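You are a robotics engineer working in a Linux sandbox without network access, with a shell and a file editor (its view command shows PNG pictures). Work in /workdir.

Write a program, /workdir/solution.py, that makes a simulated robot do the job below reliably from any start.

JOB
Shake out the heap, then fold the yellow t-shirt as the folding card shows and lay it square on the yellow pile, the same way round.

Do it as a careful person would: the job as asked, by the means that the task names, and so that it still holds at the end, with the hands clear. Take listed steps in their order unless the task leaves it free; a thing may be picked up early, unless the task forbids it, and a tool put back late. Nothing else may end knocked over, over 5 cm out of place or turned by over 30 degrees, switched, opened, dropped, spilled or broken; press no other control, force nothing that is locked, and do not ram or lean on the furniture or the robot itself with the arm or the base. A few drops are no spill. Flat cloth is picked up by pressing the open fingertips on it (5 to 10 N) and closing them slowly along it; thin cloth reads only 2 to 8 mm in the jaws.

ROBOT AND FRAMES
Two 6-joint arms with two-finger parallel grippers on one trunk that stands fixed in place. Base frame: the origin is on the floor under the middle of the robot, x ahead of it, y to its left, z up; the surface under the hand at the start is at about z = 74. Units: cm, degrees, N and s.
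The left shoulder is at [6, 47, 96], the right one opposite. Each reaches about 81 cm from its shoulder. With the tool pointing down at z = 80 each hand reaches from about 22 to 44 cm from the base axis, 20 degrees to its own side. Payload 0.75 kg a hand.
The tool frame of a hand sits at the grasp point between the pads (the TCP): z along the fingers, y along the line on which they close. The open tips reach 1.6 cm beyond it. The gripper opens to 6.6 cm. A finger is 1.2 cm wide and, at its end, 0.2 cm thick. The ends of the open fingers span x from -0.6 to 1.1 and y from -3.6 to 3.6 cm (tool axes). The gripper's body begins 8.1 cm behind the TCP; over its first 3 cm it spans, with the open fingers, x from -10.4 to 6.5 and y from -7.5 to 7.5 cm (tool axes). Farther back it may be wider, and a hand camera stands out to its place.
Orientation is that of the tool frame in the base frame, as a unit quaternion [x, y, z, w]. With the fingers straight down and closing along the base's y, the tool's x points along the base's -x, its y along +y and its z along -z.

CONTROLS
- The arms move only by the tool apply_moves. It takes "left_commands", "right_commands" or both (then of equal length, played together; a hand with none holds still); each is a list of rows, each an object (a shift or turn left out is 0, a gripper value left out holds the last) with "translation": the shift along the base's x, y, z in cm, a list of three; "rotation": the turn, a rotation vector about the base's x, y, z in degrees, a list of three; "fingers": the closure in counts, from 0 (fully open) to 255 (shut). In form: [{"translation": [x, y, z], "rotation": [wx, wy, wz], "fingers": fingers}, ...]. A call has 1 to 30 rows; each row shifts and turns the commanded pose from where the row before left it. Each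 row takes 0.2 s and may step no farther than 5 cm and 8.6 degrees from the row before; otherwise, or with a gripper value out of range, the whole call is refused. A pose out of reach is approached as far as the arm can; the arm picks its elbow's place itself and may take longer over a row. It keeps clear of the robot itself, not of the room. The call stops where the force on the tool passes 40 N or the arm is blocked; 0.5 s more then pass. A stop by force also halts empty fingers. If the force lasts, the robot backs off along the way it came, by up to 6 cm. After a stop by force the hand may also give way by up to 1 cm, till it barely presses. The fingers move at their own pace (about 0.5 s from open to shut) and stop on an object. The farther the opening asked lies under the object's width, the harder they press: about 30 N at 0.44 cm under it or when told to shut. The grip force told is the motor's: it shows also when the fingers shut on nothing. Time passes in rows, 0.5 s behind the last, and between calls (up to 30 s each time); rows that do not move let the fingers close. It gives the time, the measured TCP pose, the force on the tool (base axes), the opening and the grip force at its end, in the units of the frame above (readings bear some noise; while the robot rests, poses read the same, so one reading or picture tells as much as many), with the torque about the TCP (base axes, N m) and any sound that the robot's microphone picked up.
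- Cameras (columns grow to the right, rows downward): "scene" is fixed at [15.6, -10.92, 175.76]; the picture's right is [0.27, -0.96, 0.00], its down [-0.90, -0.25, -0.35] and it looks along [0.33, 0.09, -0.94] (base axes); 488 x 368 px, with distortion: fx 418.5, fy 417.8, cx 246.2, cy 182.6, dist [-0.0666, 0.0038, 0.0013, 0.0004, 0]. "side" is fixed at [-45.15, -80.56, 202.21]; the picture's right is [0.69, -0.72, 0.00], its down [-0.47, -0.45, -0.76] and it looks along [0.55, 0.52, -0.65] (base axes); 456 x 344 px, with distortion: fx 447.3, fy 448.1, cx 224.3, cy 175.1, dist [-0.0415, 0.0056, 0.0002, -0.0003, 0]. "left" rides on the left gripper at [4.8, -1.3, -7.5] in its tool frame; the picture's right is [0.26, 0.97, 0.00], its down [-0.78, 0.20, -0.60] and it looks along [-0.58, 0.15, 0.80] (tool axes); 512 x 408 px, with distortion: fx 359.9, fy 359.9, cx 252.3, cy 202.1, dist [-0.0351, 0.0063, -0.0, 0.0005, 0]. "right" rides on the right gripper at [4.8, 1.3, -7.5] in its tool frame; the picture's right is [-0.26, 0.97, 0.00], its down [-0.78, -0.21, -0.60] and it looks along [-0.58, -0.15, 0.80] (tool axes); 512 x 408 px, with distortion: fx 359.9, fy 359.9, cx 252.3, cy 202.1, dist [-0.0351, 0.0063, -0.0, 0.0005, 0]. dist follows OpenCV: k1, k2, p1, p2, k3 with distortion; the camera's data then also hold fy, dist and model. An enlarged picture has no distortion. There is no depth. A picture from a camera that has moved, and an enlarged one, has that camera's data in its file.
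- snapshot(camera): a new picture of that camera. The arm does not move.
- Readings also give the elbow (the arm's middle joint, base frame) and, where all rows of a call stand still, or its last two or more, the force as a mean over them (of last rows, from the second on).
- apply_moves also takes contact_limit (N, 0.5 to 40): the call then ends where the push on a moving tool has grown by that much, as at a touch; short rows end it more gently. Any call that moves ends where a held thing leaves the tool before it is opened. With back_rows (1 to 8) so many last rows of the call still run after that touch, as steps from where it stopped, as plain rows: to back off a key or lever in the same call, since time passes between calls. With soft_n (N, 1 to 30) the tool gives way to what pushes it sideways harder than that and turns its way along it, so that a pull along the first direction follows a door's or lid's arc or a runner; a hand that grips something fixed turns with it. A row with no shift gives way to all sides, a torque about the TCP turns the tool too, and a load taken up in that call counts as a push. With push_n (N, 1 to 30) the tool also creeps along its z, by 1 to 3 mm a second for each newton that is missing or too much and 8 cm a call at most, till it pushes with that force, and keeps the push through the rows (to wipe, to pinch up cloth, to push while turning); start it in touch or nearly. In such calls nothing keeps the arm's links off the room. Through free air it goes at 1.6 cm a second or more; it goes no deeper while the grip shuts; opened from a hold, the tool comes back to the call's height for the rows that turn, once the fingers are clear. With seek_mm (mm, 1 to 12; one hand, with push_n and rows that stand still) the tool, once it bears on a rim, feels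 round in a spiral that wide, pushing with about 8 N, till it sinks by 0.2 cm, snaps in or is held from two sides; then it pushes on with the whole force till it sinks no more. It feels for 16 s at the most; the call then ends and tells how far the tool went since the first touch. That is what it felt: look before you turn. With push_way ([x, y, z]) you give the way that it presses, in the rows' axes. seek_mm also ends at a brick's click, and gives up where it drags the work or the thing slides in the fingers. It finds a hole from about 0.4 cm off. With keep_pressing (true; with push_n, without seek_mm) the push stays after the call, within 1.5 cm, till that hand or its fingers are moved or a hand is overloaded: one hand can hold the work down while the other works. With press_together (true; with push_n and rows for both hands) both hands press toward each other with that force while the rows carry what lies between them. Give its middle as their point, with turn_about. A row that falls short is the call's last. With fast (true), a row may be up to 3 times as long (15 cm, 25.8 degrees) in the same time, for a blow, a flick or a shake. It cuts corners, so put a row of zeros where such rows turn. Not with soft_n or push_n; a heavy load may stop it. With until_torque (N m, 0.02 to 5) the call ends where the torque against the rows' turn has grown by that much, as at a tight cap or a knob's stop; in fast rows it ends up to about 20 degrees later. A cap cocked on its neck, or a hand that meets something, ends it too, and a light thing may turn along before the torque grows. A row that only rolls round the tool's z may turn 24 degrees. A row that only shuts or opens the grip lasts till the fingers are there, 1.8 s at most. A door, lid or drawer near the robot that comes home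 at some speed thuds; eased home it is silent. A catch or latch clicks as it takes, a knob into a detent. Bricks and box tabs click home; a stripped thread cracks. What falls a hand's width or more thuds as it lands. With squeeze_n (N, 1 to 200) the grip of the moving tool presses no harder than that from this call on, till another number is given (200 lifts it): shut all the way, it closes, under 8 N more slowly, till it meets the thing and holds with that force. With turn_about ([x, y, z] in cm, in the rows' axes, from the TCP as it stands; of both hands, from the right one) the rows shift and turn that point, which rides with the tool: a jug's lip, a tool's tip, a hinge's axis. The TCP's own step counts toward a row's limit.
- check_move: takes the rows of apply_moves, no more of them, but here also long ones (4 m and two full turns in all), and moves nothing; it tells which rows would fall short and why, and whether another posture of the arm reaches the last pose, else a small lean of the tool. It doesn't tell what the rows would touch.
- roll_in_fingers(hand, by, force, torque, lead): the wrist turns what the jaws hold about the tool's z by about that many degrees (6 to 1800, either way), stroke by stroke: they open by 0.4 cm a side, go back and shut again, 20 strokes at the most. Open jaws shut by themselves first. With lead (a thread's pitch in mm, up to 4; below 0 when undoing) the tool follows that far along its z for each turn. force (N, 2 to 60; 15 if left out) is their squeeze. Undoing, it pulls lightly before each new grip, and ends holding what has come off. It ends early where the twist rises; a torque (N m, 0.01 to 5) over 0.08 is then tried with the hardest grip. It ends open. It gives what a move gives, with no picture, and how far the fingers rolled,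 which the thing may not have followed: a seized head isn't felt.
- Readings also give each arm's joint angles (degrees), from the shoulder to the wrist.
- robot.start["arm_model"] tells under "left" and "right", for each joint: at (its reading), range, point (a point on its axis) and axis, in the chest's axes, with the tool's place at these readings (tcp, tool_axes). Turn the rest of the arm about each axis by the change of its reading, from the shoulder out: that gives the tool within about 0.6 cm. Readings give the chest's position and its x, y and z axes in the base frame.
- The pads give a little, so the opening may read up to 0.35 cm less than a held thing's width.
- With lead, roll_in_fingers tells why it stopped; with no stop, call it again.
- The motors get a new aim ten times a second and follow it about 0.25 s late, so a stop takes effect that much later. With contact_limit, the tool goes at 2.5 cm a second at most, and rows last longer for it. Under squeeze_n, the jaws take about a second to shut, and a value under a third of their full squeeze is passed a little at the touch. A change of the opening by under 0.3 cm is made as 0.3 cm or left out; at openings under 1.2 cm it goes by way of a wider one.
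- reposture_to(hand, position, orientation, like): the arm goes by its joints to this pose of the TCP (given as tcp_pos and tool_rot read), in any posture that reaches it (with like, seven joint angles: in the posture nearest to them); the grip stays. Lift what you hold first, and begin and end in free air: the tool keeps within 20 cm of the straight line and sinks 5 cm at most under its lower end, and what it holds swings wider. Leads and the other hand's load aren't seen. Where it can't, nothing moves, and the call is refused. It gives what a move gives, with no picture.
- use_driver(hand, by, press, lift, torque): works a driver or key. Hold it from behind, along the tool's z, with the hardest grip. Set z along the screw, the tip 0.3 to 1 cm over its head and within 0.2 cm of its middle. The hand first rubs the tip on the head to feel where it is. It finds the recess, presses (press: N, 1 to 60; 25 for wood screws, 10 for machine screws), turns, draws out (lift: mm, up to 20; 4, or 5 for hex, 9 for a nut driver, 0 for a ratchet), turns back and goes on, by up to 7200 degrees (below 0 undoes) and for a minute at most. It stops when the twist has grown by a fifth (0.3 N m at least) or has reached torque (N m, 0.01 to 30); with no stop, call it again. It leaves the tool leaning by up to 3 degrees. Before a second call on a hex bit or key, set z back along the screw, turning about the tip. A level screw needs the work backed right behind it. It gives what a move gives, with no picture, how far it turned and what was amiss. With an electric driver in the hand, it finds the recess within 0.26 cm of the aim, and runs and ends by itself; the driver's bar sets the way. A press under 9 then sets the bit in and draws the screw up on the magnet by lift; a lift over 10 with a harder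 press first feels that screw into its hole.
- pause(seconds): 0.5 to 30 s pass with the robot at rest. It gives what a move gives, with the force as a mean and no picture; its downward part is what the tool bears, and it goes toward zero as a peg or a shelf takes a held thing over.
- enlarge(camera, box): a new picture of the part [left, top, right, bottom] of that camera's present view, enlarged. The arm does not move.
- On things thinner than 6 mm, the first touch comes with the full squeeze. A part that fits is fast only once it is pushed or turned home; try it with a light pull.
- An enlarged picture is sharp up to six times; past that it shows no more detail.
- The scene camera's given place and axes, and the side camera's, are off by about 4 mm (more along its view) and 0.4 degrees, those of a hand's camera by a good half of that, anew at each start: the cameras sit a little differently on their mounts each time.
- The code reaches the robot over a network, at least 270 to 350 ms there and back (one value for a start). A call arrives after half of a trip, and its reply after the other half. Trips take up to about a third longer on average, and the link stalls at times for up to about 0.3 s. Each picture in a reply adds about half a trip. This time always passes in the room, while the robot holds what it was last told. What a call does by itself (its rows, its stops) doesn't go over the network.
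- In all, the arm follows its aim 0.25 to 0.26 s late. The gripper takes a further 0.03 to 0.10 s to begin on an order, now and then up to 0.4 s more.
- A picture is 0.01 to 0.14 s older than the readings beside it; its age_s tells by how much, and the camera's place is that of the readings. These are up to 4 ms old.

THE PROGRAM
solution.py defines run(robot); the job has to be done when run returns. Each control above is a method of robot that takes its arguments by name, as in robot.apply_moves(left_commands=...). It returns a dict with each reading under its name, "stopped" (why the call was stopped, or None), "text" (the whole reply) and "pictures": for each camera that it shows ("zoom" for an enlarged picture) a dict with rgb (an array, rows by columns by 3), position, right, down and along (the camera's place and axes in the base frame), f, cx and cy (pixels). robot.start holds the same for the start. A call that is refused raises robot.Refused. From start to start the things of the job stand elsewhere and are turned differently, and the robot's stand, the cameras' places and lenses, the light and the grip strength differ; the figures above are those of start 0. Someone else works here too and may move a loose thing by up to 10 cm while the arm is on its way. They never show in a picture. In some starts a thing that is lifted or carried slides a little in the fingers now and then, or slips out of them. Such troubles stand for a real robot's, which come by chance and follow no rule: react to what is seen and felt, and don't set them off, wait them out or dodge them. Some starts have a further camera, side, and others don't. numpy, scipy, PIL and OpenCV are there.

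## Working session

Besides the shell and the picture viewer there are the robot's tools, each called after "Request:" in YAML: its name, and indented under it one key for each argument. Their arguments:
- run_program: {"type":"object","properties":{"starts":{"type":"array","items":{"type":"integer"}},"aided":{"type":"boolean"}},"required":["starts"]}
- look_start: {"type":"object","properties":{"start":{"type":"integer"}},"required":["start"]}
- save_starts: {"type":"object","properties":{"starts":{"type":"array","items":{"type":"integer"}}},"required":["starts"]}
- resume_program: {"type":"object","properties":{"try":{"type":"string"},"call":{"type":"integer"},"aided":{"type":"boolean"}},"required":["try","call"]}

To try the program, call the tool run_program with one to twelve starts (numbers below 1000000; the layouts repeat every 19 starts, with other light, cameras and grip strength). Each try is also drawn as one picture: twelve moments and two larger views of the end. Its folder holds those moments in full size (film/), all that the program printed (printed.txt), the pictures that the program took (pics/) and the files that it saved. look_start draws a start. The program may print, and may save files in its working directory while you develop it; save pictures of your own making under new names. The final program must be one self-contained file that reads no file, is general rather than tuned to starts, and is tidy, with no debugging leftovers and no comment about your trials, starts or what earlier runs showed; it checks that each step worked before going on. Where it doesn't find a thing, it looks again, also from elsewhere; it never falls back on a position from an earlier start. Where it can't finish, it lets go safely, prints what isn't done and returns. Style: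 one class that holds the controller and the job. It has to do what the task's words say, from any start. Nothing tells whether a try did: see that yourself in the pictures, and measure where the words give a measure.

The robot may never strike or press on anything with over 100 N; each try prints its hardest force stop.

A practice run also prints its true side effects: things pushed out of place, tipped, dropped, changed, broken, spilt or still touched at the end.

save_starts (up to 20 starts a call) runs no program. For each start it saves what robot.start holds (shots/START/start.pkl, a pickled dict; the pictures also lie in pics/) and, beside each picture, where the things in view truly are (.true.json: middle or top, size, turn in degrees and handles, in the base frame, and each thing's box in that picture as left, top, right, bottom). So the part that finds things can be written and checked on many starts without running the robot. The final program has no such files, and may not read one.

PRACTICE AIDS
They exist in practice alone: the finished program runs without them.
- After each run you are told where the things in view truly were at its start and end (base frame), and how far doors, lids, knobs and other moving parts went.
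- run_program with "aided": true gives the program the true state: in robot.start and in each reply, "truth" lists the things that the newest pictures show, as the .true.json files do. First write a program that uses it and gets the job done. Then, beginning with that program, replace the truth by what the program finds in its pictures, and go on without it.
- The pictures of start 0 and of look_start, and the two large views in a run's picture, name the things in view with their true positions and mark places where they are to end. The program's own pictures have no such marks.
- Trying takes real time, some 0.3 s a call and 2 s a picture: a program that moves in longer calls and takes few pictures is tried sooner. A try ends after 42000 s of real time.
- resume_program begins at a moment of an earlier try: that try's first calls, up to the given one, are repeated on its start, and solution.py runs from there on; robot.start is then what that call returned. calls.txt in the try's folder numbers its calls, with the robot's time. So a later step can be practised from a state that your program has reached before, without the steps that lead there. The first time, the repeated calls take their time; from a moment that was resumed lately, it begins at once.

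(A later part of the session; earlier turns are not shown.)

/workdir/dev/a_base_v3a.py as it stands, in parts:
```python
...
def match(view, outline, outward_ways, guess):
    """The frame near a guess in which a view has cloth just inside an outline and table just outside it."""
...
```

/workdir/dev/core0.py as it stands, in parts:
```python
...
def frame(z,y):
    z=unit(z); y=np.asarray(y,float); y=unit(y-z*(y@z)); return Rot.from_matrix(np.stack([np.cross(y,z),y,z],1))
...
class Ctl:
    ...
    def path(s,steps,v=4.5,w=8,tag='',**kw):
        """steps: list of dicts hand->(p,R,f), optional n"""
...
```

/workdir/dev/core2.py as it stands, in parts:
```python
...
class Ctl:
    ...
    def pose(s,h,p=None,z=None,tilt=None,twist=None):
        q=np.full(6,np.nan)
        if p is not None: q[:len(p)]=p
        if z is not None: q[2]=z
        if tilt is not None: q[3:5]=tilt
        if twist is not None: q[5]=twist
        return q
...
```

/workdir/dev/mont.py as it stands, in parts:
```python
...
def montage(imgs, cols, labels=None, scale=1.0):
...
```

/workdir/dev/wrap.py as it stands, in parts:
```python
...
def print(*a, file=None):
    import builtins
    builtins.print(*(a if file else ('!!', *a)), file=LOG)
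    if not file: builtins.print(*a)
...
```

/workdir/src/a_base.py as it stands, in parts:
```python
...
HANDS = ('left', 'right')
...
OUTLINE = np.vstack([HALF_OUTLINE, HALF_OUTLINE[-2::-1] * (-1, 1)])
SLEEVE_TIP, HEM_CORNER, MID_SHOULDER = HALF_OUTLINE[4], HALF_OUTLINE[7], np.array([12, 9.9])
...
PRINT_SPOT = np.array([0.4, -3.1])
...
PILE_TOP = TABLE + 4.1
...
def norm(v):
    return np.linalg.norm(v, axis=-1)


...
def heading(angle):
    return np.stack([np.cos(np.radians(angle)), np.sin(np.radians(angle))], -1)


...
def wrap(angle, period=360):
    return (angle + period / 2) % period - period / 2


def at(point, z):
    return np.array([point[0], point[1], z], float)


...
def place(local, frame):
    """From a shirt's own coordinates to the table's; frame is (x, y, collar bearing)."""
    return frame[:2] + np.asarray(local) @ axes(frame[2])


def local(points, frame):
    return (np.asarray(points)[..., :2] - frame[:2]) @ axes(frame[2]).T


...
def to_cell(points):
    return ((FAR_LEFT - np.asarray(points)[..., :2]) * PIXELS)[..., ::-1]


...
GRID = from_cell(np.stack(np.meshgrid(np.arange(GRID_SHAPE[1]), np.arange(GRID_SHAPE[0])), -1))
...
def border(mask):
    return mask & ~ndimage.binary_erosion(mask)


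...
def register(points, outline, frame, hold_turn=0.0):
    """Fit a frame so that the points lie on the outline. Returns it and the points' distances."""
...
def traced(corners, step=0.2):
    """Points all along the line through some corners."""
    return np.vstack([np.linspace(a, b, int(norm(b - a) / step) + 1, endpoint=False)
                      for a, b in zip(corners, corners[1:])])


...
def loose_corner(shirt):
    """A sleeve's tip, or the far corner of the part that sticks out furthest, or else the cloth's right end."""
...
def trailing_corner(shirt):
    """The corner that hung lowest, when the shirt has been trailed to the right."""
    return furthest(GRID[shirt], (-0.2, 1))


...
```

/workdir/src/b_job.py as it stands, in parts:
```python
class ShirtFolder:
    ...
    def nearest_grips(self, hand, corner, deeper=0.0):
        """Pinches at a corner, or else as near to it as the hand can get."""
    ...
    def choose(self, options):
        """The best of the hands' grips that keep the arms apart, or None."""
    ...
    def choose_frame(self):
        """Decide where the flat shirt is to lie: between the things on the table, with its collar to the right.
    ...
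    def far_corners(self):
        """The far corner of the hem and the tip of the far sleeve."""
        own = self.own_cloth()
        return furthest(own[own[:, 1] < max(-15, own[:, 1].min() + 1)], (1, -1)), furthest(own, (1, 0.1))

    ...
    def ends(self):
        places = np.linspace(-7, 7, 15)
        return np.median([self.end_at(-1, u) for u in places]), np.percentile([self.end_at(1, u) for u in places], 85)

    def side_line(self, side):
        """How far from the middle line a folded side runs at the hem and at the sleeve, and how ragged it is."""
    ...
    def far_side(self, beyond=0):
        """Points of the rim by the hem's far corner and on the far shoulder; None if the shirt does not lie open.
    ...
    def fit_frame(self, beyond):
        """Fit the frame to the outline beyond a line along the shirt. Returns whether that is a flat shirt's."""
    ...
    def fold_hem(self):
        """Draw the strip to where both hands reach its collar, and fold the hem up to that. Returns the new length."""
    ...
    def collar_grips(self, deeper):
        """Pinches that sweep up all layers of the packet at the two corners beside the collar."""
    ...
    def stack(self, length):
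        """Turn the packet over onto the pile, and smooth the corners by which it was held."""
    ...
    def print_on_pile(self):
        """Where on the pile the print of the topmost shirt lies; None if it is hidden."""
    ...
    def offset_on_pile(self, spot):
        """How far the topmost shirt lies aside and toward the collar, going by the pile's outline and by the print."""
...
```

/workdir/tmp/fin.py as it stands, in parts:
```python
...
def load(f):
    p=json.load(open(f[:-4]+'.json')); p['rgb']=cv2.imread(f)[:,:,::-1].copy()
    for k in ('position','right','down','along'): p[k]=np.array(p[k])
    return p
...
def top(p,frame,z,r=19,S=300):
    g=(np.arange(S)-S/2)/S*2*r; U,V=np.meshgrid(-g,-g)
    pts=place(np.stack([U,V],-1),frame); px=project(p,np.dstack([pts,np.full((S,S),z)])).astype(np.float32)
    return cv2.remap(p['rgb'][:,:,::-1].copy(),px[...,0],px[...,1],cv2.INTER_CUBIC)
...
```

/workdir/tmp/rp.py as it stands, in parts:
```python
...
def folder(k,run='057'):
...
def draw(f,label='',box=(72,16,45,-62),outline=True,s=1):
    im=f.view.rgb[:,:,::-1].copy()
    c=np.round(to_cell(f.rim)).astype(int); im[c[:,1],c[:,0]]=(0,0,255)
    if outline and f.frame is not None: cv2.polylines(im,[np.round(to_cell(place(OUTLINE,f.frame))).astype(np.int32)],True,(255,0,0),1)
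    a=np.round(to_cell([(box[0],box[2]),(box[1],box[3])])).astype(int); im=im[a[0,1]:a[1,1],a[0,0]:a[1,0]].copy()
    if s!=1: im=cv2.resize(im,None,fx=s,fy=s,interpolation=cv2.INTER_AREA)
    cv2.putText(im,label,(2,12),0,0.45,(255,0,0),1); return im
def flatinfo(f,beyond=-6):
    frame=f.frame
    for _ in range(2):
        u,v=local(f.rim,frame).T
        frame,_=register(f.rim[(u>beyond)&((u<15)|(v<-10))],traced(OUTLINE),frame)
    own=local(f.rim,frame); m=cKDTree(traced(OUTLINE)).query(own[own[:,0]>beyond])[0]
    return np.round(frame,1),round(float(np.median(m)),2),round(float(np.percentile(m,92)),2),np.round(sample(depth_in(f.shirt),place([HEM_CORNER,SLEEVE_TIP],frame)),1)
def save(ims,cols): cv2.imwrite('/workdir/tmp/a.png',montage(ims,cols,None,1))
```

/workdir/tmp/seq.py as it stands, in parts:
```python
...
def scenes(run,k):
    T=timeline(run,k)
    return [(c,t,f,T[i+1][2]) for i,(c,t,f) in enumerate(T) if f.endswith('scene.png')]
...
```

View /workdir/tmp/a.png

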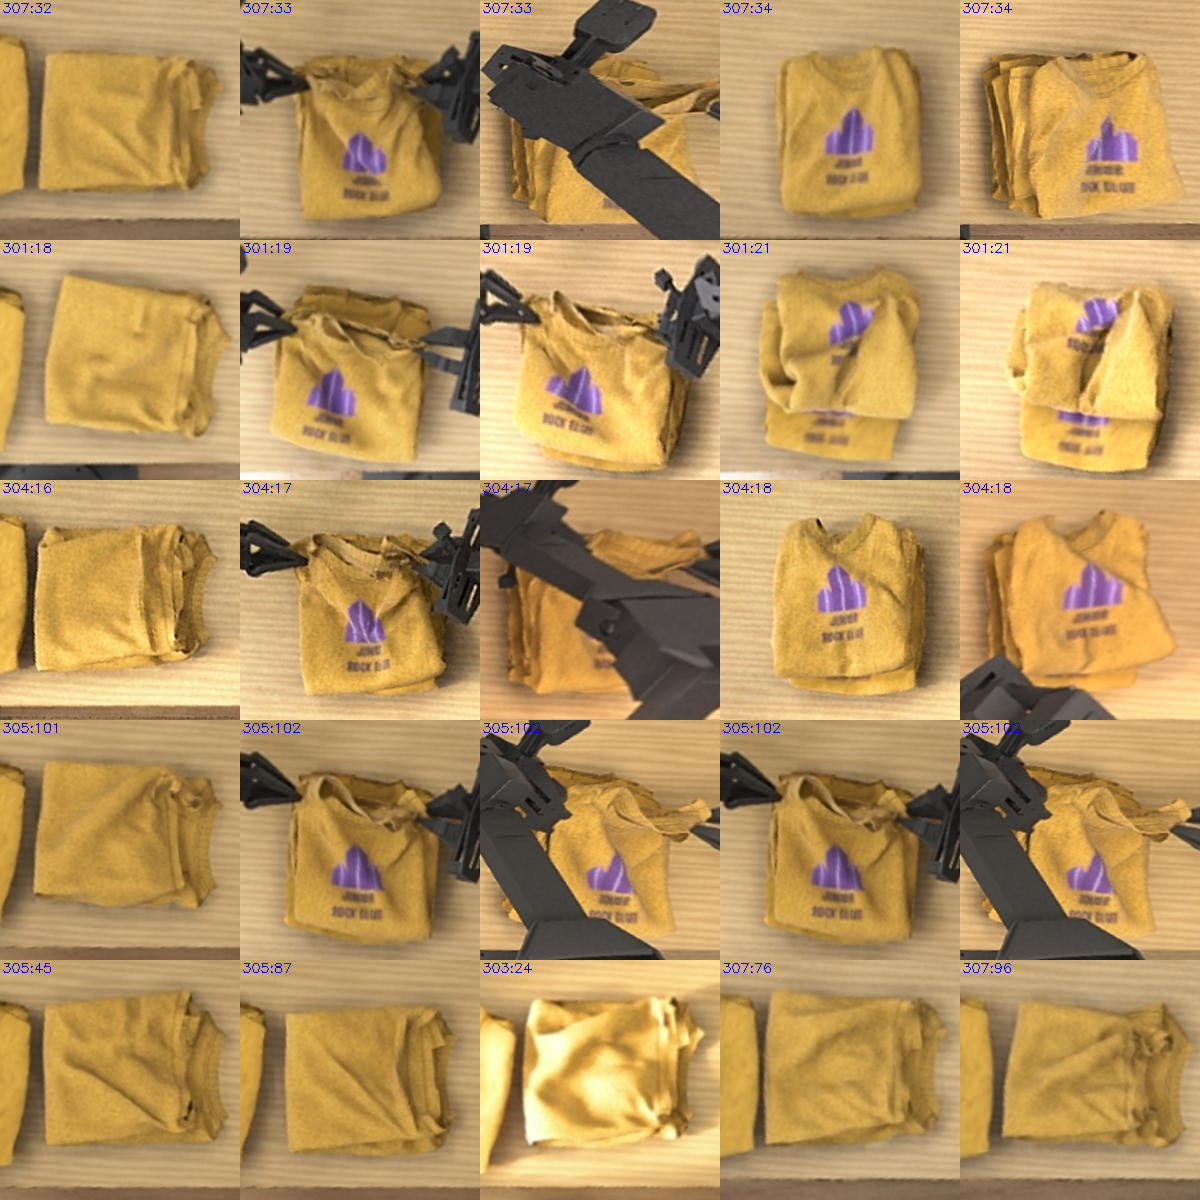

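```bash
cd /workdir; cat > tmp/x.py <<'EOF'
import sys; sys.path.insert(0,'/workdir/tmp')
from seq import *
ims=[]
def add(k,i,c,z,cam=2,r=17):
    S=scenes('057',k); im=top(load(S[i][cam]),np.r_[c,0.],z,r,230); cv2.putText(im,f'{k}:{i}',(2,12),0,0.45,(255,0,0),1); ims.append(im)
for k,s,i,js in ((308,13,16,(17,18,19)),(309,13,18,(19,20,21)),(302,13,17,(18,20,21)),(306,17,21,(22,23,24)),(311,14,20,(21,22,23))):
    add(k,s,(39,-3),75); add(k,i,(40,-1),75.5)
    for j in js: add(k,j,(42,25),80)
    add(k,js[-1],(42,25),80,3)
cv2.imwrite('/workdir/tmp/a.png',montage(ims,6,None,1))
EOF
python tmp/x.py
```

```text
(no output)
```

View /workdir/tmp/a.png

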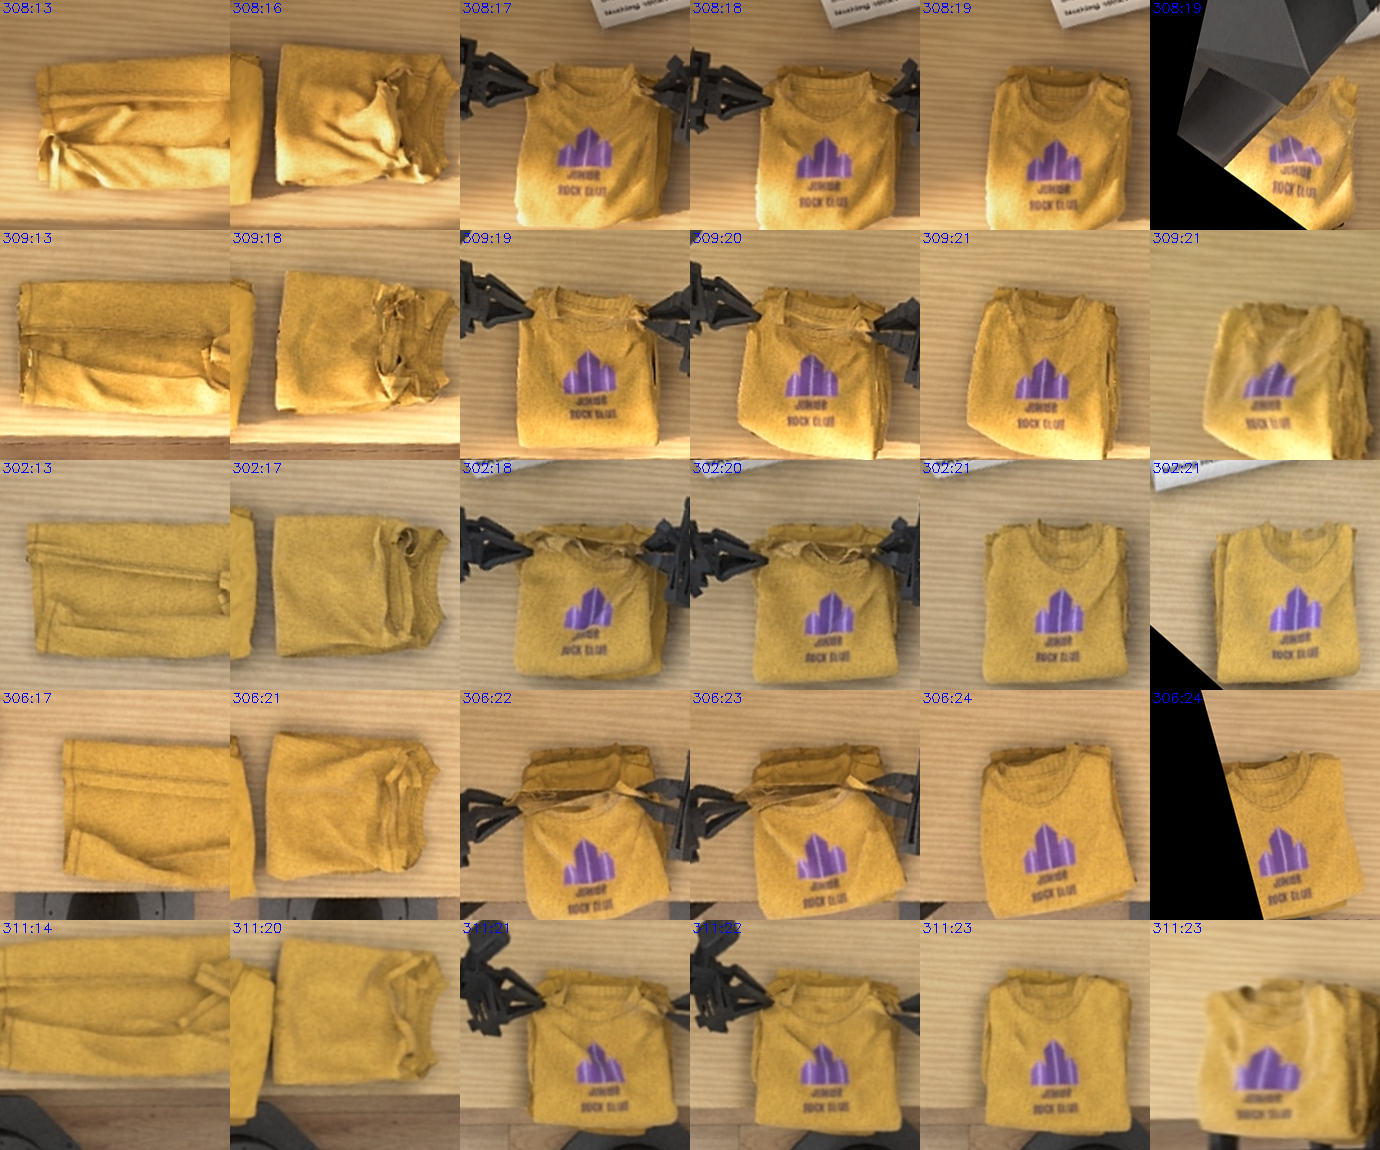

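```bash
cd /workdir; grep -n "stack" runs/055_start270/log.txt | cut -c1-260 | head -24; grep -n "fold_hem" runs/055_start270/log.txt | tail -4 | cut -c1-300
```

```text
231:== stack call 151 wall 3649 t 282.5
236:[152] stack 11r wall 3661 t 287.9  left joints allow a turn about the tool's z of: [200.0, -140.0] | right joints allow a turn about the tool's z of: [180.0, -160.0]
239:[153] stack 13r push wall 3798 t 291.9  left joints allow a turn about the tool's z of: [200.0, -150.0] | right joints allow a turn about the tool's z of: [180.0, -160.0]
246:[154] stack 30r wall 4018 t 299.2  left joints allow a turn about the tool's z of: [50.0, -290.0] | right joints allow a turn about the tool's z of: [20.0, -320.0]
249:[155] stack 1r wall 4046 t 300.3  left joints allow a turn about the tool's z of: [50.0, -290.0] | right joints allow a turn about the tool's z of: [10.0, -330.0]
253:[158] stack 4r wall 4116 t 303.1  left joints allow a turn about the tool's z of: [40.0, -300.0] | right joints allow a turn about the tool's z of: [10.0, -330.0]
256:[159] stack 1r wall 4144 t 304.1  left joints allow a turn about the tool's z of: [40.0, -300.0] | right joints allow a turn about the tool's z of: [10.0, -330.0]
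259:[160] stack 6r wall 4209 t 306.4  left joints allow a turn about the tool's z of: [60.0, -280.0] | right joints allow a turn about the tool's z of: [20.0, -320.0]
262:[161] stack 6r wall 4279 t 308.5  left joints allow a turn about the tool's z of: [80.0, -260.0] | right joints allow a turn about the tool's z of: [40.0, -300.0]
266:  look v18_stack 165 T [[44.0, 23.9, 80.6], [43.6, 18.9, 83.9], [39.1, 24.3, 78.6], [37.7, 21.9, 79.3]] neck [43.7, 24.5, 85.1] open 0.22 top 86.4 pile [37.6, 23.1, -6.0]
268:[166] stack 12r wall 4503 t 315.3  left joints allow a turn about the tool's z of: [50.0, -290.0] | right joints allow a turn about the tool's z of: [10.0, -330.0]
271:[167] stack 4r wall 4543 t 317.0  left joints allow a turn about the tool's z of: [40.0, -300.0] | right joints allow a turn about the tool's z of: [10.0, -330.0]
274:[168] stack 1r wall 4567 t 318.2  left joints allow a turn about the tool's z of: [40.0, -300.0] | right joints allow a turn about the tool's z of: [10.0, -330.0]
277:[169] stack 6r wall 4615 t 320.3  left joints allow a turn about the tool's z of: [60.0, -280.0] | right joints allow a turn about the tool's z of: [20.0, -320.0]
280:[170] stack 6r wall 4673 t 322.5  left joints allow a turn about the tool's z of: [80.0, -260.0] | right joints allow a turn about the tool's z of: [40.0, -300.0]
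284:  look v19_stack 174 T [[42.9, 23.9, 80.8], [42.5, 19.2, 83.9], [36.7, 24.5, 78.7], [36.0, 22.1, 79.1]] neck [42.0, 25.0, 84.9] open 0.23 top 85.6 pile [37.6, 23.1, -6.0]
286:[175] stack 6r wall 4830 t 328.1  left joints allow a turn about the tool's z of: [90.0, -260.0] | right joints allow a turn about the tool's z of: [30.0, -310.0]
289:[176] stack 9r wall 4838 t 331.0  left joints allow a turn about the tool's z of: [170.0, -170.0] | right joints allow a turn about the tool's z of: [170.0, -170.0]
292:  look v20_stack 180 T [[43.3, 23.6, 78.8], [46.0, 19.1, 79.0], [36.6, 24.4, 78.7], [36.0, 22.1, 79.1]] neck [46.5, 25.3, 79.7] open 0.26 top 82.1 pile [37.6, 23.1, -6.0]
295:[181] stack 16r wall 4852 t 338.4  left joints allow a turn about the tool's z of: [20.0, -320.0]
297:[182] stack 12r wall 4889 t 341.8  left joints allow a turn about the tool's z of: [10.0, -330.0]
299:[183] stack 6r wall 4892 t 343.9  left joints allow a turn about the tool's z of: [20.0, -320.0]
301:[184] stack 12r wall 4938 t 347.1  left joints allow a turn about the tool's z of: [0.0, -340.0]
303:[185] stack 6r wall 4941 t 349.3  left joints allow a turn about the tool's z of: [20.0, -320.0]
211:[141] fold_hem 1r wall 3542 t 265.5  left joints allow a turn about the tool's z of: [210.0, -130.0] | right joints allow a turn about the tool's z of: [160.0, -190.0]
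214:[142] fold_hem 6r wall 3612 t 267.9  left joints allow a turn about the tool's z of: [210.0, -130.0] | right joints allow a turn about the tool's z of: [140.0, -210.0]
217:[143] fold_hem 8r wall 3620 t 270.6  left joints allow a turn about the tool's z of: [170.0, -170.0] | right joints allow a turn about the tool's z of: [170.0, -170.0]
220:  look v16_fold_hem 145 T [[39.6, -7.5, 75.5], [43.2, -11.1, 75.2], [39.8, -5.5, 75.8], [42.6, -4.1, 74.6]] neck [38.0, -13.3, 74.2] open 0.27 top 78.3 pile [37.5, 35.2, 4.5]
```

```bash
cd /workdir; sed -n '221,223p;232,235p;240,245p' runs/055_start270/log.txt | cut -c1-240
```

```text
  ends [-13.0, 13.3] sides [-8.3, 11.7]
== fetch_pile call 146 wall 3627 t 270.6
  push [274.5, 12.5, -4.0, 24.0] left [37.2, 48.9, 75.1, 0.9, -12.0, 94.5]
  ends [-13.4, 13.3] sides [-8.4, 11.9]
  ends [-13.4, 13.3] sides [-8.4, 11.9]
  ends [-13.4, 13.3] sides [-8.4, 11.9]
  pinch {'left': [33.8, -8.2, 74.0, 16.0, -4.5, -48.3], 'right': [45.8, -9.0, 74.0, -5.9, 6.8, 40.6]} [6.4, 6.4]
     l [33.9, -9.3, 75.1, 16.4, -6.9, -49.2] err [0.0, -0.6, -0.2] F [-1.9, -3.2, 13.5] w 0.7 q [68, 59, 0, 52, -13, 56, 25]
     r [45.9, -8.8, 74.9, -6.4, 8.0, 40.0] err [0.3, -0.5, 0.4] F [-2.9, -5.0, 14.2] w 0.78 q [40, 55, 0, 60, 15, 64, -7]
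  widths [0.7, 0.78] {'left': [0.1, -1.1], 'right': [0.1, 0.3]} gap 12.0
  ends [-13.4, 13.3] sides [-8.4, 11.9]
  ends [-13.4, 13.3] sides [-8.4, 11.9]
  ends [-13.4, 13.3] sides [-8.4, 11.9]
```

```bash
cd /workdir; cat > tmp/w.py <<'EOF'
import re,glob,numpy as np
for run in ('044','045','046','047','052','055'):
    for d in sorted(glob.glob(f'/workdir/runs/{run}_start*')):
        try: T=open(d+'/log.txt').read()
        except: continue
        for m in re.finditer(r'== stack.*?(?=\n== (?!check_stack)|\Z)',T,re.S):
            b=m.group(0); pre=T[:m.start()]
            e=re.search(r'ends \[(.*?)\]',b); e=eval(e.group(1)) if e else (0,0)
            lk=re.findall(r'look \S+ \d+ T (\[\[.*?\]\]) neck (\[.*?\])',pre)[-1]; C=np.array(eval(lk[0])); N=np.array(eval(lk[1]))
            ws=re.findall(r'widths \[(.*?)\]',b)
            out=[]; cur={}
            after=b[b.rfind('widths ['):]; n=0
            for l in after.split('\n'):
                w=re.match(r'\s+([lr]) .* w ([\d.]+) q',l)
                if w:
                    cur[w.group(1)]=float(w.group(2)); n+=1
                    if n==4: out.append('sw %.2f %.2f'%(cur.get('l',0),cur.get('r',0)))
                k=re.search(r'look \S+ \d+ T (\[\[.*?\]\]) neck (\[.*?\]).*pile (\[.*?\])',l)
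                if k:
                    c=np.array(eval(k.group(1)))[:2]; P=np.array(eval(k.group(3))); a=np.radians(P[2]); v=(c[:,:2]-P[:2])@[np.cos(a),np.sin(a)]
                    if cur.get('l',9)<2: out.append('lay %.2f %.2f'%(cur['l'],cur['r']))
                    else: last='hem v '+str(v.round(0))+' z'+str(c[:,2].round(0)); out=[o for o in out if not o.startswith('hem')]+[last]
            ex=re.findall(r'(?:EXPECT|wrong:) (.{0,40})',b)
            print(run,d.split('start')[1],'L%.1f'%(e[1]-e[0]),'short',(C[:2,1]-N[1]).round(1),'|'.join(ws),*out,ex[:1])
EOF
python tmp/w.py
```

```text
046 59 L24.2 short [3.  0.5] 0.34, 0.78|0.5 sw 0.39 0.70 hem v [ 8. 10.] z[79. 79.] []
046 66 L23.8 short [2.2 0.9] 0.68, 0.83 sw 0.60 0.70 hem v [ 9. 10.] z[78. 79.] ['the shirt does not lie square on the pil']
046 73 L23.8 short [1.5 2.7] 0.65, 0.7 sw 0.62 0.60 hem v [10. 11.] z[79. 79.] []
046 74 L25.2 short [5.6 2.2] 0.83, 0.83 sw 0.77 0.74 hem v [ 8. 10.] z[80. 79.] []
046 75 L23.3 short [3.4 0.4] 0.84, 0.48 sw 0.70 0.44 hem v [ 7. 12.] z[80. 78.] []
046 79 L24.6 short [1.9 0.7] 0.62, 0.72 sw 0.26 0.62 hem v [10. 13.] z[80. 80.] ['the shirt does not lie smooth and face u']
046 84 L22.1 short [ 1.9 -0.5] 0.84, 0.86 sw 3.20 0.76 ['the shirt slipped from the fingers']
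046 86 L23.3 short [3.2 1.5] 0.65, 0.83 sw 0.50 0.68 hem v [ 8. 12.] z[79. 79.] []
046 90 L24.1 short [1.6 0.4] 0.34, 0.71|0.27|0.2 sw 3.26 0.00 ['the fingers did not catch the cloth.']
047 48 L24.6 short [4.6 6. ] 0.85, 0.85 sw 0.53 0.74 lay 0.51 0.74 hem v [8. 9.] z[79. 79.] []
047 52 L24.5 short [2.1 2.1] 0.83, 0.81 sw 0.74 0.64 lay 0.71 0.64 lay 0.69 0.62 hem v [11. 11.] z[79. 79.] []
047 61 L24.5 short [3.2 1.2] 0.49, 0.7 sw 0.45 0.53 lay 0.45 0.53 lay 0.45 0.53 hem v [10. 10.] z[79. 80.] []
047 65 L24.1 short [ 3.1 -0.1] 0.67, 0.74 sw 0.64 0.67 lay 0.64 0.67 lay 0.61 0.67 hem v [ 9. 11.] z[80. 79.] []
047 69 L24.4 short [4.4 1.7] 0.68, 0.72 sw 0.58 0.65 lay 0.58 0.65 hem v [ 8. 11.] z[79. 79.] []
047 81 L24.2 short [5.7 1.3] 0.73, 0.82 sw 0.67 0.71 lay 0.67 0.71 lay 0.67 0.71 hem v [6. 9.] z[79. 79.] []
047 85 L23.6 short [0.  0.2] 0.66, 0.84 sw 0.48 0.80 lay 0.48 0.80 hem v [11. 11.] z[79. 79.] ['the shirt does not lie smooth and face u']
047 85 L23.4 short [ 0.8 -0.6] 0.86, 0.86 sw 0.76 0.76 lay 0.76 0.76 hem v [ 9. 12.] z[79. 80.] ['the shirt does not lie smooth and face u']
047 87 L25.3 short [4.2 0.9] 0.42, 0.71|0.46 sw 0.44 0.63 lay 0.44 0.63 hem v [10. 11.] z[79. 80.] []
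047 93 L24.4 short [2.9 0.7] 0.75, 0.71 sw 0.68 0.65 lay 0.65 0.65 lay 0.65 0.65 hem v [10. 10.] z[79. 80.] []
047 94 L24.4 short [ 2.  -2.2] 0.4, 0.66|0.8 sw 0.62 0.58 lay 0.60 0.58 hem v [9. 9.] z[79. 80.] ['the shirt does not lie square on the pil']
047 99 L25.3 short [4.1 3.9] 0.78, 0.82 sw 0.68 0.67 lay 0.68 0.68 lay 0.67 0.68 hem v [8. 8.] z[79. 79.] []
052 213 L24.9 short [3.9 1.4] 0.74, 0.65 sw 0.71 0.50 lay 0.68 0.50 hem v [ 9. 11.] z[79. 79.] []
052 216 L24.7 short [6.5 1.7] 0.9, 0.8 sw 0.70 0.70 lay 0.74 0.70 hem v [ 7. 12.] z[79. 79.] []
052 217 L25.5 short [4.1 3.2] 0.75, 0.78 sw 0.61 0.65 lay 0.58 0.65 hem v [ 9. 10.] z[80. 79.] ['the shirt does not lie smooth and face u']
052 223 L24.4 short [2.5 0.8] 0.77, 0.78 sw 0.71 0.73 lay 0.73 0.73 lay 0.71 0.73 hem v [10. 11.] z[79. 79.] []
052 48 L24.9 short [3.1 2.8] 0.85, 0.71 sw 0.78 0.64 lay 0.76 0.64 lay 0.76 0.62 hem v [10. 10.] z[79. 79.] []
052 81 L24.6 short [5.8 1.5] 0.73, 0.84 sw 0.67 0.67 lay 0.67 0.63 lay 0.65 0.63 hem v [ 7. 11.] z[80. 79.] []
052 94 L24.8 short [3.6 3. ] 0.62, 0.84 sw 0.48 0.40 lay 0.48 0.40 lay 0.46 0.40 lay 0.46 0.40 hem v [ 8. 11.] z[80. 80.] []
052 97 L25.2 short [5.6 2.5] 0.36, 0.81|0.36|0.33 sw 3.21 0.00 ['the fingers did not catch the cloth.']
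052 97 L24.2 short [3.  0.3] 0.45, 0.87 sw 3.18 0.00 []
055 220 L24.3 short [2.1 1. ] 0.71, 0.81 sw 0.65 0.71 lay 0.65 0.71 lay 0.62 0.71 hem v [10. 10.] z[79. 79.] []
055 240 L25.1 short [5.3 1.7] 0.49, 0.87 sw 0.46 0.76 lay 0.46 0.72 hem v [ 6. 10.] z[79. 80.] []
055 245 L24.6 short [4.4 2.6] 0.88, 0.85 sw 0.36 0.73 lay 0.36 0.73 ['the folded shirt has come open']
055 263 L24.0 short [4.8 4.9] 0.59, 0.59 sw 0.46 0.49 lay 0.42 0.49 hem v [8. 9.] z[79. 79.] []
055 270 L26.7 short [5.8 2.2] 0.7, 0.78 sw 0.59 0.74 lay 0.59 0.70 lay 0.55 0.70 hem v [6. 9.] z[79. 79.] []
055 77 L25.7 short [3.8 3. ] 0.75, 0.91 sw 0.66 0.68 lay 0.65 0.66 hem v [ 9. 11.] z[79. 79.] ['the shirt does not lie smooth and face u']
055 85 L23.4 short [0.  0.7] 0.66, 0.84 sw 0.40 0.76 lay 0.40 0.76 ['the folded shirt has come open']
055 97 L25.8 short [4.8 1.9] 0.66, 0.75 sw 0.57 0.69 lay 0.54 0.69 lay 0.48 0.72 lay 0.45 0.69 hem v [ 7. 10.] z[79. 79.] []
```

```bash
cd /workdir; cat > tmp/x.py <<'EOF'
exec(open('/workdir/tmp/rp.py').read())
from multiprocessing import Pool
CASES={308:[(11,16,(17,18),'hem lost')],309:[(11,18,(19,20),'relay lost')],305:[(39,45,(),'layers'),(82,87,(),'nocatch'),(97,101,(102,),'relay slip')],307:[(71,76,(),'layers'),(26,32,(33,),'narrow'),(91,96,(97,98),'ok')],303:[(17,24,(),'layers')],301:[(12,18,(19,),'relay lost')],302:[(11,17,(18,19,20),'ok')],304:[(11,16,(17,),'narrow')],306:[(15,21,(22,23),'ok')],311:[(12,20,(21,22),'ok')]}
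def job(k):
    f=folder(k); ims=[]
    for flat,i,lays,lab in CASES[k]:
        f.print_spot,f.pile_top=PRINT_SPOT,PILE_TOP; f.pile=None
        f.at(flat); f.choose_frame(); f.fit_frame(-6); fr=f.frame.copy(); f.pile=None
        f.at(i); pts=GRID[f.shirt]; r=cv2.minAreaRect(pts.astype(np.float32)); ang=-90+wrap(r[2],90)
        f.frame=np.r_[pts.mean(0),ang]; fold,collar=f.ends()
        g=f.choose({h:list(v) for h,v in f.collar_grips(0).items()})
        c=place((0,collar-9),f.frame); S=280; R=13
        im=top(f.scene,np.r_[c,0.],75.0,R,S)
        for h,x in g.items():
            for p in (x.pose[:2],x.pose[:2]+6.4*x.sweep[:2]):
                q=(-(p-c)[::-1]/R*S/2+S/2).astype(int); cv2.circle(im,tuple(q),3,(255,0,0),-1)
        cv2.putText(im,f'{k}:{i} L{collar-fold:.1f} {lab}',(2,12),0,0.45,(255,0,0),1); ims.append(im)
        f.print_spot,f.pile_top=None,PILE_TOP+2.5; o=[]
        for j in lays:
            f.at(j,HANDS)
            try: o.append(f.offset_on_pile(f.print_on_pile()).round(1))
            except RuntimeError as e: o.append(str(e))
        print(k,i,lab,'left',g['left'].pose.round(0),o)
    return ims
with Pool(2) as p: save(sum(p.map(job,CASES,1),[]),5)
EOF
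time python tmp/x.py
```

```text
308 16 hem lost left [ 34.  -9.  74.  18.  -9. -52.] [array([1.2, 1.2]), array([ 0.4, -0.3])]
307 76 layers left [ 36.  -8.  74.  20.  -8. -47.] []
307 32 narrow left [ 34.  -7.  74.  16.  -4. -48.] [array([-0.4, -0.7])]
307 96 ok left [ 35.  -9.  74.  20.  -9. -48.] [array([-1. ,  2.2]), array([ 0.6, -0. ])]
301 18 relay lost left [ 33.  -8.  74.  16.  -5. -52.] [array([0.9, 0.3])]
304 16 narrow left [ 35.  -7.  74.  18.  -5. -44.] [array([-0.7,  0.5])]
311 20 ok left [ 37.  -8.  74.  20.  -8. -46.] [array([-1.,  0.]), array([-0.5, -0.2])]
309 18 relay lost left [ 35.  -9.  74.  20. -10. -51.] [array([-1. ,  1.1]), array([-0.1,  0.5])]
305 45 layers left [ 35.  -9.  74.  20.  -9. -48.] []
305 87 nocatch left [ 33.  -7.  74.  16.  -4. -45.] []
305 101 relay slip left [ 34.  -8.  74.  17.  -6. -48.] [array([-1.4,  0.7])]
303 24 layers left [ 36.  -8.  74.  19.  -7. -47.] []
302 17 ok left [ 32.  -8.  74.  18.  -5. -46.] [array([1.2, 0.8]), array([ 0.9, -0.1]), array([ 0.4, -0. ])]
306 21 ok left [ 34.  -6.  74.  15.  -3. -48.] [array([ 0.5, -1.1]), array([-0.1, -0.2])]
real	1m2.864s
user	1m55.901s
sys	0m0.903s
```

View /workdir/tmp/a.png

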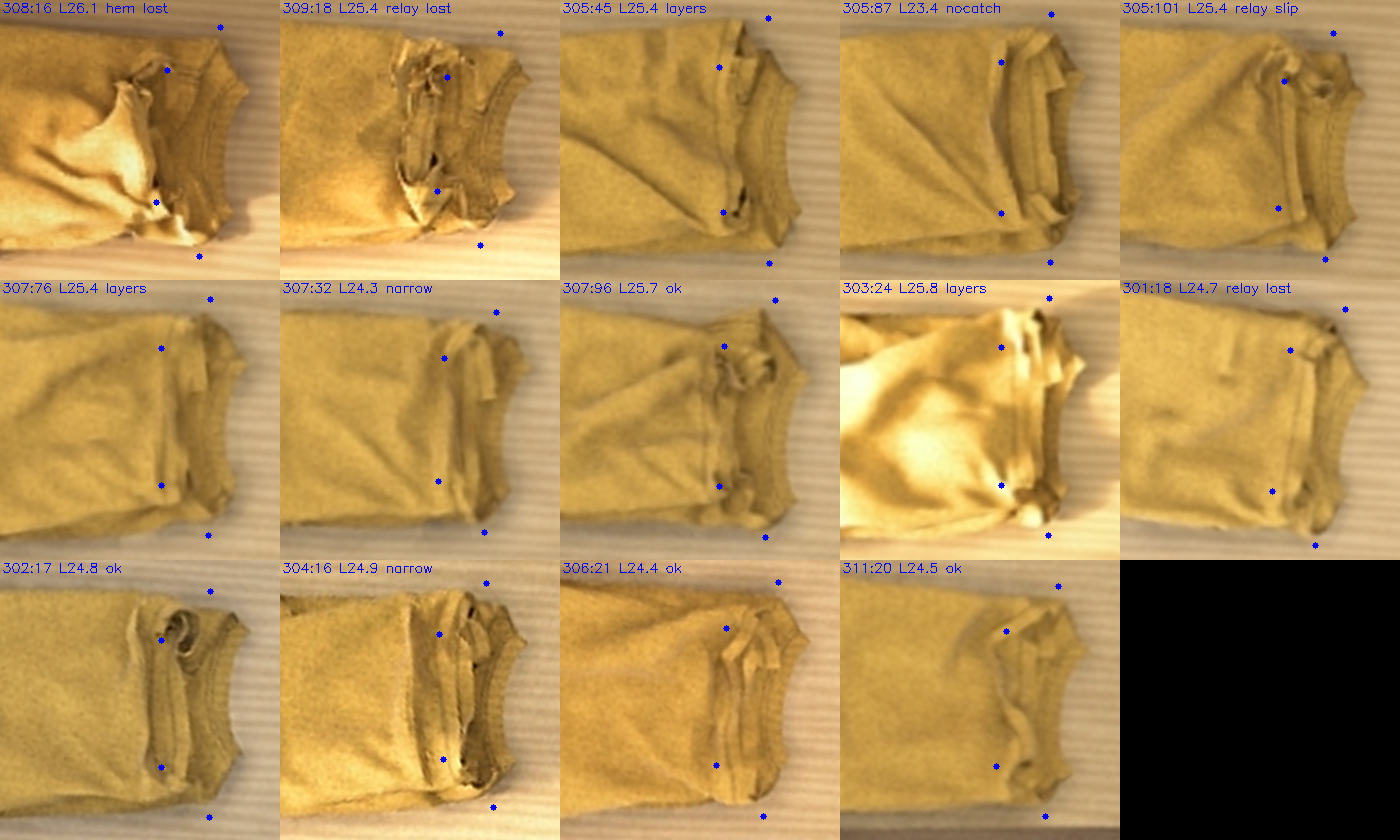

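```bash
cd /workdir; cat > tmp/x.py <<'EOF'
exec(open('/workdir/tmp/rp.py').read())
from multiprocessing import Pool
def mark(f,g):
    for p in (g.pose[:2]+s*1.75*heading(g.pose[5]+90) for s in (1,-1)): cv2.circle(f.view.rgb,tuple(np.round(to_cell(p)).astype(int)),3,(0,0,255),-1)
def fs(f):
    (corner, tip), own = f.far_corners(), local(GRID[border(f.shirt)], f.frame)
    sleeve = f.rim[norm(local(f.rim, f.frame) - tip + (0, 2)) < 15]
    frame, misfit = register(sleeve, traced(OUTLINE), np.r_[place(tip - SLEEVE_TIP, f.frame), f.frame[2]])
    s=f.far_side(); s2=f.far_side(16.8)
    return corner.round(1),tip.round(1),frame.round(1),np.median(misfit).round(2),f.shirt.sum()/25,[x and norm(x.spots[0]-x.spots[1]).round(1) for x in (s,s2)]
def job(k):
    f=folder(k); ims=[]; f.choose_frame()
    if k==305:
        for i in (113,115):
            f.at(i,['right']); f.aim['right']=np.r_[40,-45,89,0,0,0.]; g=f.choose({'left':f.nearest_grips('left',trailing_corner(f.shirt))})['left']; mark(f,g); print(k,i,g.pose.round(1)); ims.append(draw(f,f'{k}:{i}',outline=False,s=.8))
    if k==310:
        for i in (56,58):
            f.at(i); g=f.choose({'right':f.nearest_grips('right',loose_corner(f.shirt))})['right']; mark(f,g); print(k,i,g.pose.round(1)); ims.append(draw(f,f'{k}:{i}',outline=False,s=.8))
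    if k==303:
        for i in (7,):
            f.at(i); print(k,i,fs(f)); ims.append(draw(f,f'{k}:{i}',s=.8))
    if k==307:
        for i in (10,12,14,16):
            f.at(i); f.choose_frame(); print(k,i,flatinfo(f),f.fit_frame(-6),f.side_line(-1)); ims.append(draw(f,f'{k}:{i}',s=.8))
    return ims
with Pool(2) as p: save(sum(p.map(job,(305,310,303,307),1),[]),3)
EOF
time python tmp/x.py; awk '$2>1066 && $2<1142' runs/057_start310/calls.txt | tr '\n' ';' | sed 's/ s apply_moves//g;s/ s snapshot/s/g'
```

```text
305 113 [ 26.2  -2.   74.   -0.   -0.  -92.8]
305 115 [  26.2   -2.    74.    -0.    -0.  -100.9]
303 7 (array([ 12.7, -29.3]), array([26.7, -6.1]), array([ 40.1, -20.1, -81.2]), np.float64(0.19), np.float64(1344.24), [np.float64(34.7), None])
310 56 [ 38.  -29.2  74.   -0.    0.   98.8]
310 58 [ 38.2 -28.8  74.   -0.    0.   91.1]
307 10 (array([ 36.5, -29.1, -91. ]), 0.39, 1.45, array([-0.7, -0.2], dtype=float32)) False (array([10.47244204, 10.8658463 ]), np.float64(1.2734474210458375))
307 12 (array([ 34.3, -29.4, -95.2]), 0.59, 1.43, array([-0.5, -0.9], dtype=float32)) True (array([10.67616824,  7.92113007]), np.float64(1.0314432265009272))
307 14 (array([ 34.1, -27.9, -97.2]), 0.93, 3.24, array([-0.8, -1.8], dtype=float32)) False (array([ 9.99090909, 12.99090909]), np.float64(0.5690909090909115))
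307 16 (array([ 34.2, -30.3, -95. ]), 0.54, 1.23, array([-0.6, -0.6], dtype=float32)) True (array([9.73264716, 8.10086612]), np.float64(0.4525257378344668))
443 1066.8;444 1068.1;445 1068.5s;446 1069.1s;447 1074.3;448 1076.7;449 1077.8;450 1080.1;451 1082.4;452 1085.2;453 1085.5s;454 1086.1s;455 1090.8;456 1094.1;457 1095.2;458 1102.1;459 1104.7;460 1107.5;461 1107.9s;462 1108.5s;463 1112.7;464 1116.0;465 1117.1;466 1119.4;467 1122.0;468 1124.6;469 1125.0s;470 1125.5s;471 1128.4;472 1129.8;473 1132.1;474 1133.5;475 1135.5;476 1136.8;477 1138.9;478 1140.3;479 1140.7s;480 1141.2s;
real	0m17.285s
user	0m28.229s
sys	0m0.425s
```

View /workdir/tmp/a.png

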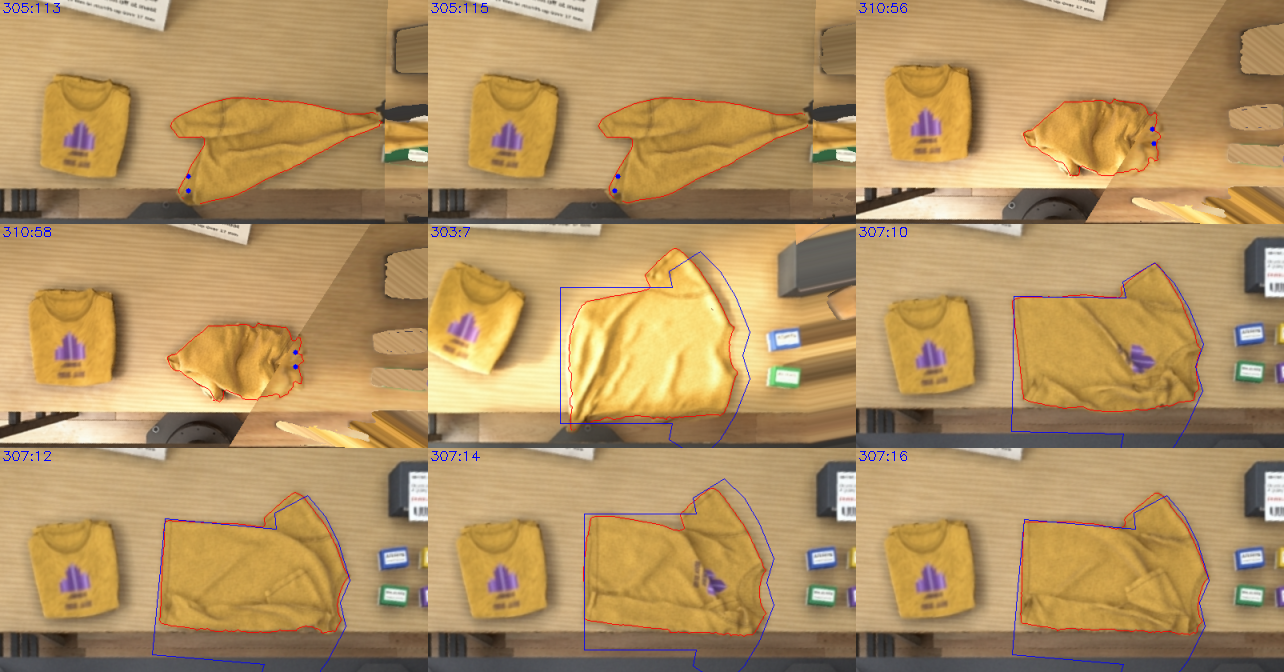

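```bash
cd /workdir; cat > tmp/w.py <<'EOF'
import re,glob,numpy as np
R=[]
for run in ('047','052','055'):
    for d in sorted(glob.glob(f'/workdir/runs/{run}_start*')):
        T=open(d+'/log.txt').read()
        for m in re.finditer(r'== fold_hem.*?(?=\n== |\Z)',T,re.S):
            b=m.group(0); e=re.findall(r'ends \[(.*?)\]',b); lk=re.findall(r'look \S+ \d+ T (\[\[.*?\]\]) neck (\[.*?\])',b)
            ws='|'.join(re.findall(r'widths \[(.*?)\]',b)); p=re.search(r"pinch .*'right': (\[.*?\])",b)
            if not e or len(lk)<2: print(run,d.split('start')[1],'FAIL',ws,p and p.group(1)); continue
            e=eval(e[-1]); N=[np.array(eval(x[1])) for x in lk]
            H={h:[np.array(eval(x[0])) for x in re.findall(rf'\s{h} (\[.*?\]) err .* w ([\d.]+) q',b) if float(x[1])<2][-1] for h in 'lr'}
            hand=(H['l'][1]+H['r'][1])/2-N[-1][1]
            R.append([e[1]-e[0],e[0],e[1],N[-1][1]-N[-2][1],hand])
            print(run,d.split('start')[1],np.round(R[-1],1),ws,np.round(eval(p.group(1)))[[0,1,3,4,5]].astype(int))
R=np.array(R); print(R.mean(0).round(2),R.std(0).round(2)); print(np.corrcoef(R.T)[0].round(2))
EOF
python tmp/w.py
```

```text
047 202 FAIL  None
047 48 [ 24.7 -12.   12.7  -0.8   7. ] 0.85, 0.37 [30  6 23 -2 14]
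047 52 FAIL 0.23, 0.3 [34.6, 2.5, 74.0, 21.9, -7.4, -1.0]
047 52 [ 24.5 -12.3  12.2  -0.2   5.2] 0.3, 0.35 [35  3 18 -5  5]
047 61 [ 24.5 -12.1  12.4  -0.8   4.8] 0.53, 0.45 [28  5 10 -2 30]
047 65 [ 24.1 -11.4  12.7  -0.2   3.8] 0.77, 0.35 [31  5 23 -4  9]
047 69 [ 24.3 -12.4  11.9  -0.2   5. ] 0.43, 0.43 [32 12 20 15 54]
047 81 [ 24.2 -11.4  12.8  -0.5   5.4] 0.4, 0.34 [29  8 17  2 30]
047 85 [ 23.7 -11.5  12.2   0.    4.8] 0.4, 0.36 [34  3 26 -6  3]
047 85 [ 23.4 -10.7  12.7  -0.3   5.4] 0.4, 0.4 [33  2 20 -7  0]
047 87 [ 25.4 -12.8  12.6  -0.1   6.1] 0.78, 0.32 [31  3 12 -8 -4]
047 93 [ 24.4 -11.5  12.9  -0.3   4.7] 0.41, 0.37 [30  5 19 -4 10]
047 94 [ 24.4 -10.6  13.8   0.1   4.3] 0.36, 0.36 [36 18 30 36 59]
047 99 [ 24.8 -12.   12.8  -0.5   5.8] 0.42, 0.42 [30  5 17 -4 11]
052 202 FAIL  None
052 202 FAIL  None
052 213 [ 25.  -11.4  13.6  -0.9   6.3] 0.34, 0.37 [28  5 12 -4 15]
052 216 [ 24.7 -12.   12.7  -0.3   6.1] 0.38, 0.35 [34 12 38 14 31]
052 217 [ 25.  -12.2  12.8  -0.1   5.9] 0.31, 0.37 [32  4 17 -5  8]
052 223 [ 24.4 -11.8  12.6  -0.3   6.7] 0.78, 0.82 [ 35   2  15  -9 173]
052 48 [ 25.  -12.5  12.5  -0.3   6.3] 0.35, 0.32 [29  6 12 -1 30]
052 81 [ 24.7 -12.   12.7  -0.3   6.1] 0.4, 0.27 [32  8 27  2 19]
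052 94 [ 24.8 -12.7  12.1   0.    6.8] 0.4, 0.36 [36 16 36 30 48]
052 97 [ 25.2 -12.4  12.8  -0.4   7.2] 0.36, 0.33 [30  2 14 -7  0]
052 97 [ 24.4 -11.2  13.2  -0.3   5.6] 0.87, 0.39 [29  2 10 -7  0]
055 212 [20.6 -9.1 11.5  0.3  4.3] 0.37, 0.2|0.2|0.4 [36 16 32 34 55]
055 220 [ 24.3 -13.2  11.1   0.    5. ] 0.37, 0.53 [ 29   1   0  -7 177]
055 240 [ 25.3 -12.4  12.9  -0.5   6.2] 0.34, 0.34 [32 12 28 13 38]
055 245 [ 24.6 -12.3  12.3  -0.4   5. ] 0.65, 0.37 [32  5 23 -2 11]
055 263 [ 24.  -12.   12.   -0.8   7. ] 0.38, 0.25|0.21 [32  9 30  5 22]
055 270 [ 26.3 -13.   13.3  -0.4   4.4] 0.37, 0.3 [30  4 21 -2 13]
055 280 FAIL 0.54, 0.0|0.0|0.0 [35.8, 9.7, 74.0, 37.4, 9.9, 25.3]
055 77 [ 25.9 -12.8  13.1  -0.4   5.9] 0.48, 0.75 [29  2 10 -7  1]
055 85 [ 23.4 -11.2  12.2  -0.2   5.6] 0.4, 0.76 [35  2 30 -8 -2]
055 97 [ 25.7 -13.2  12.5  -0.5   6.3] 0.3, 0.27 [30  2 12 -7  0]
[ 24.52 -11.94  12.59  -0.32   5.63] [0.97 0.85 0.55 0.27 0.88]
[ 1.   -0.83  0.5  -0.43  0.36]
```

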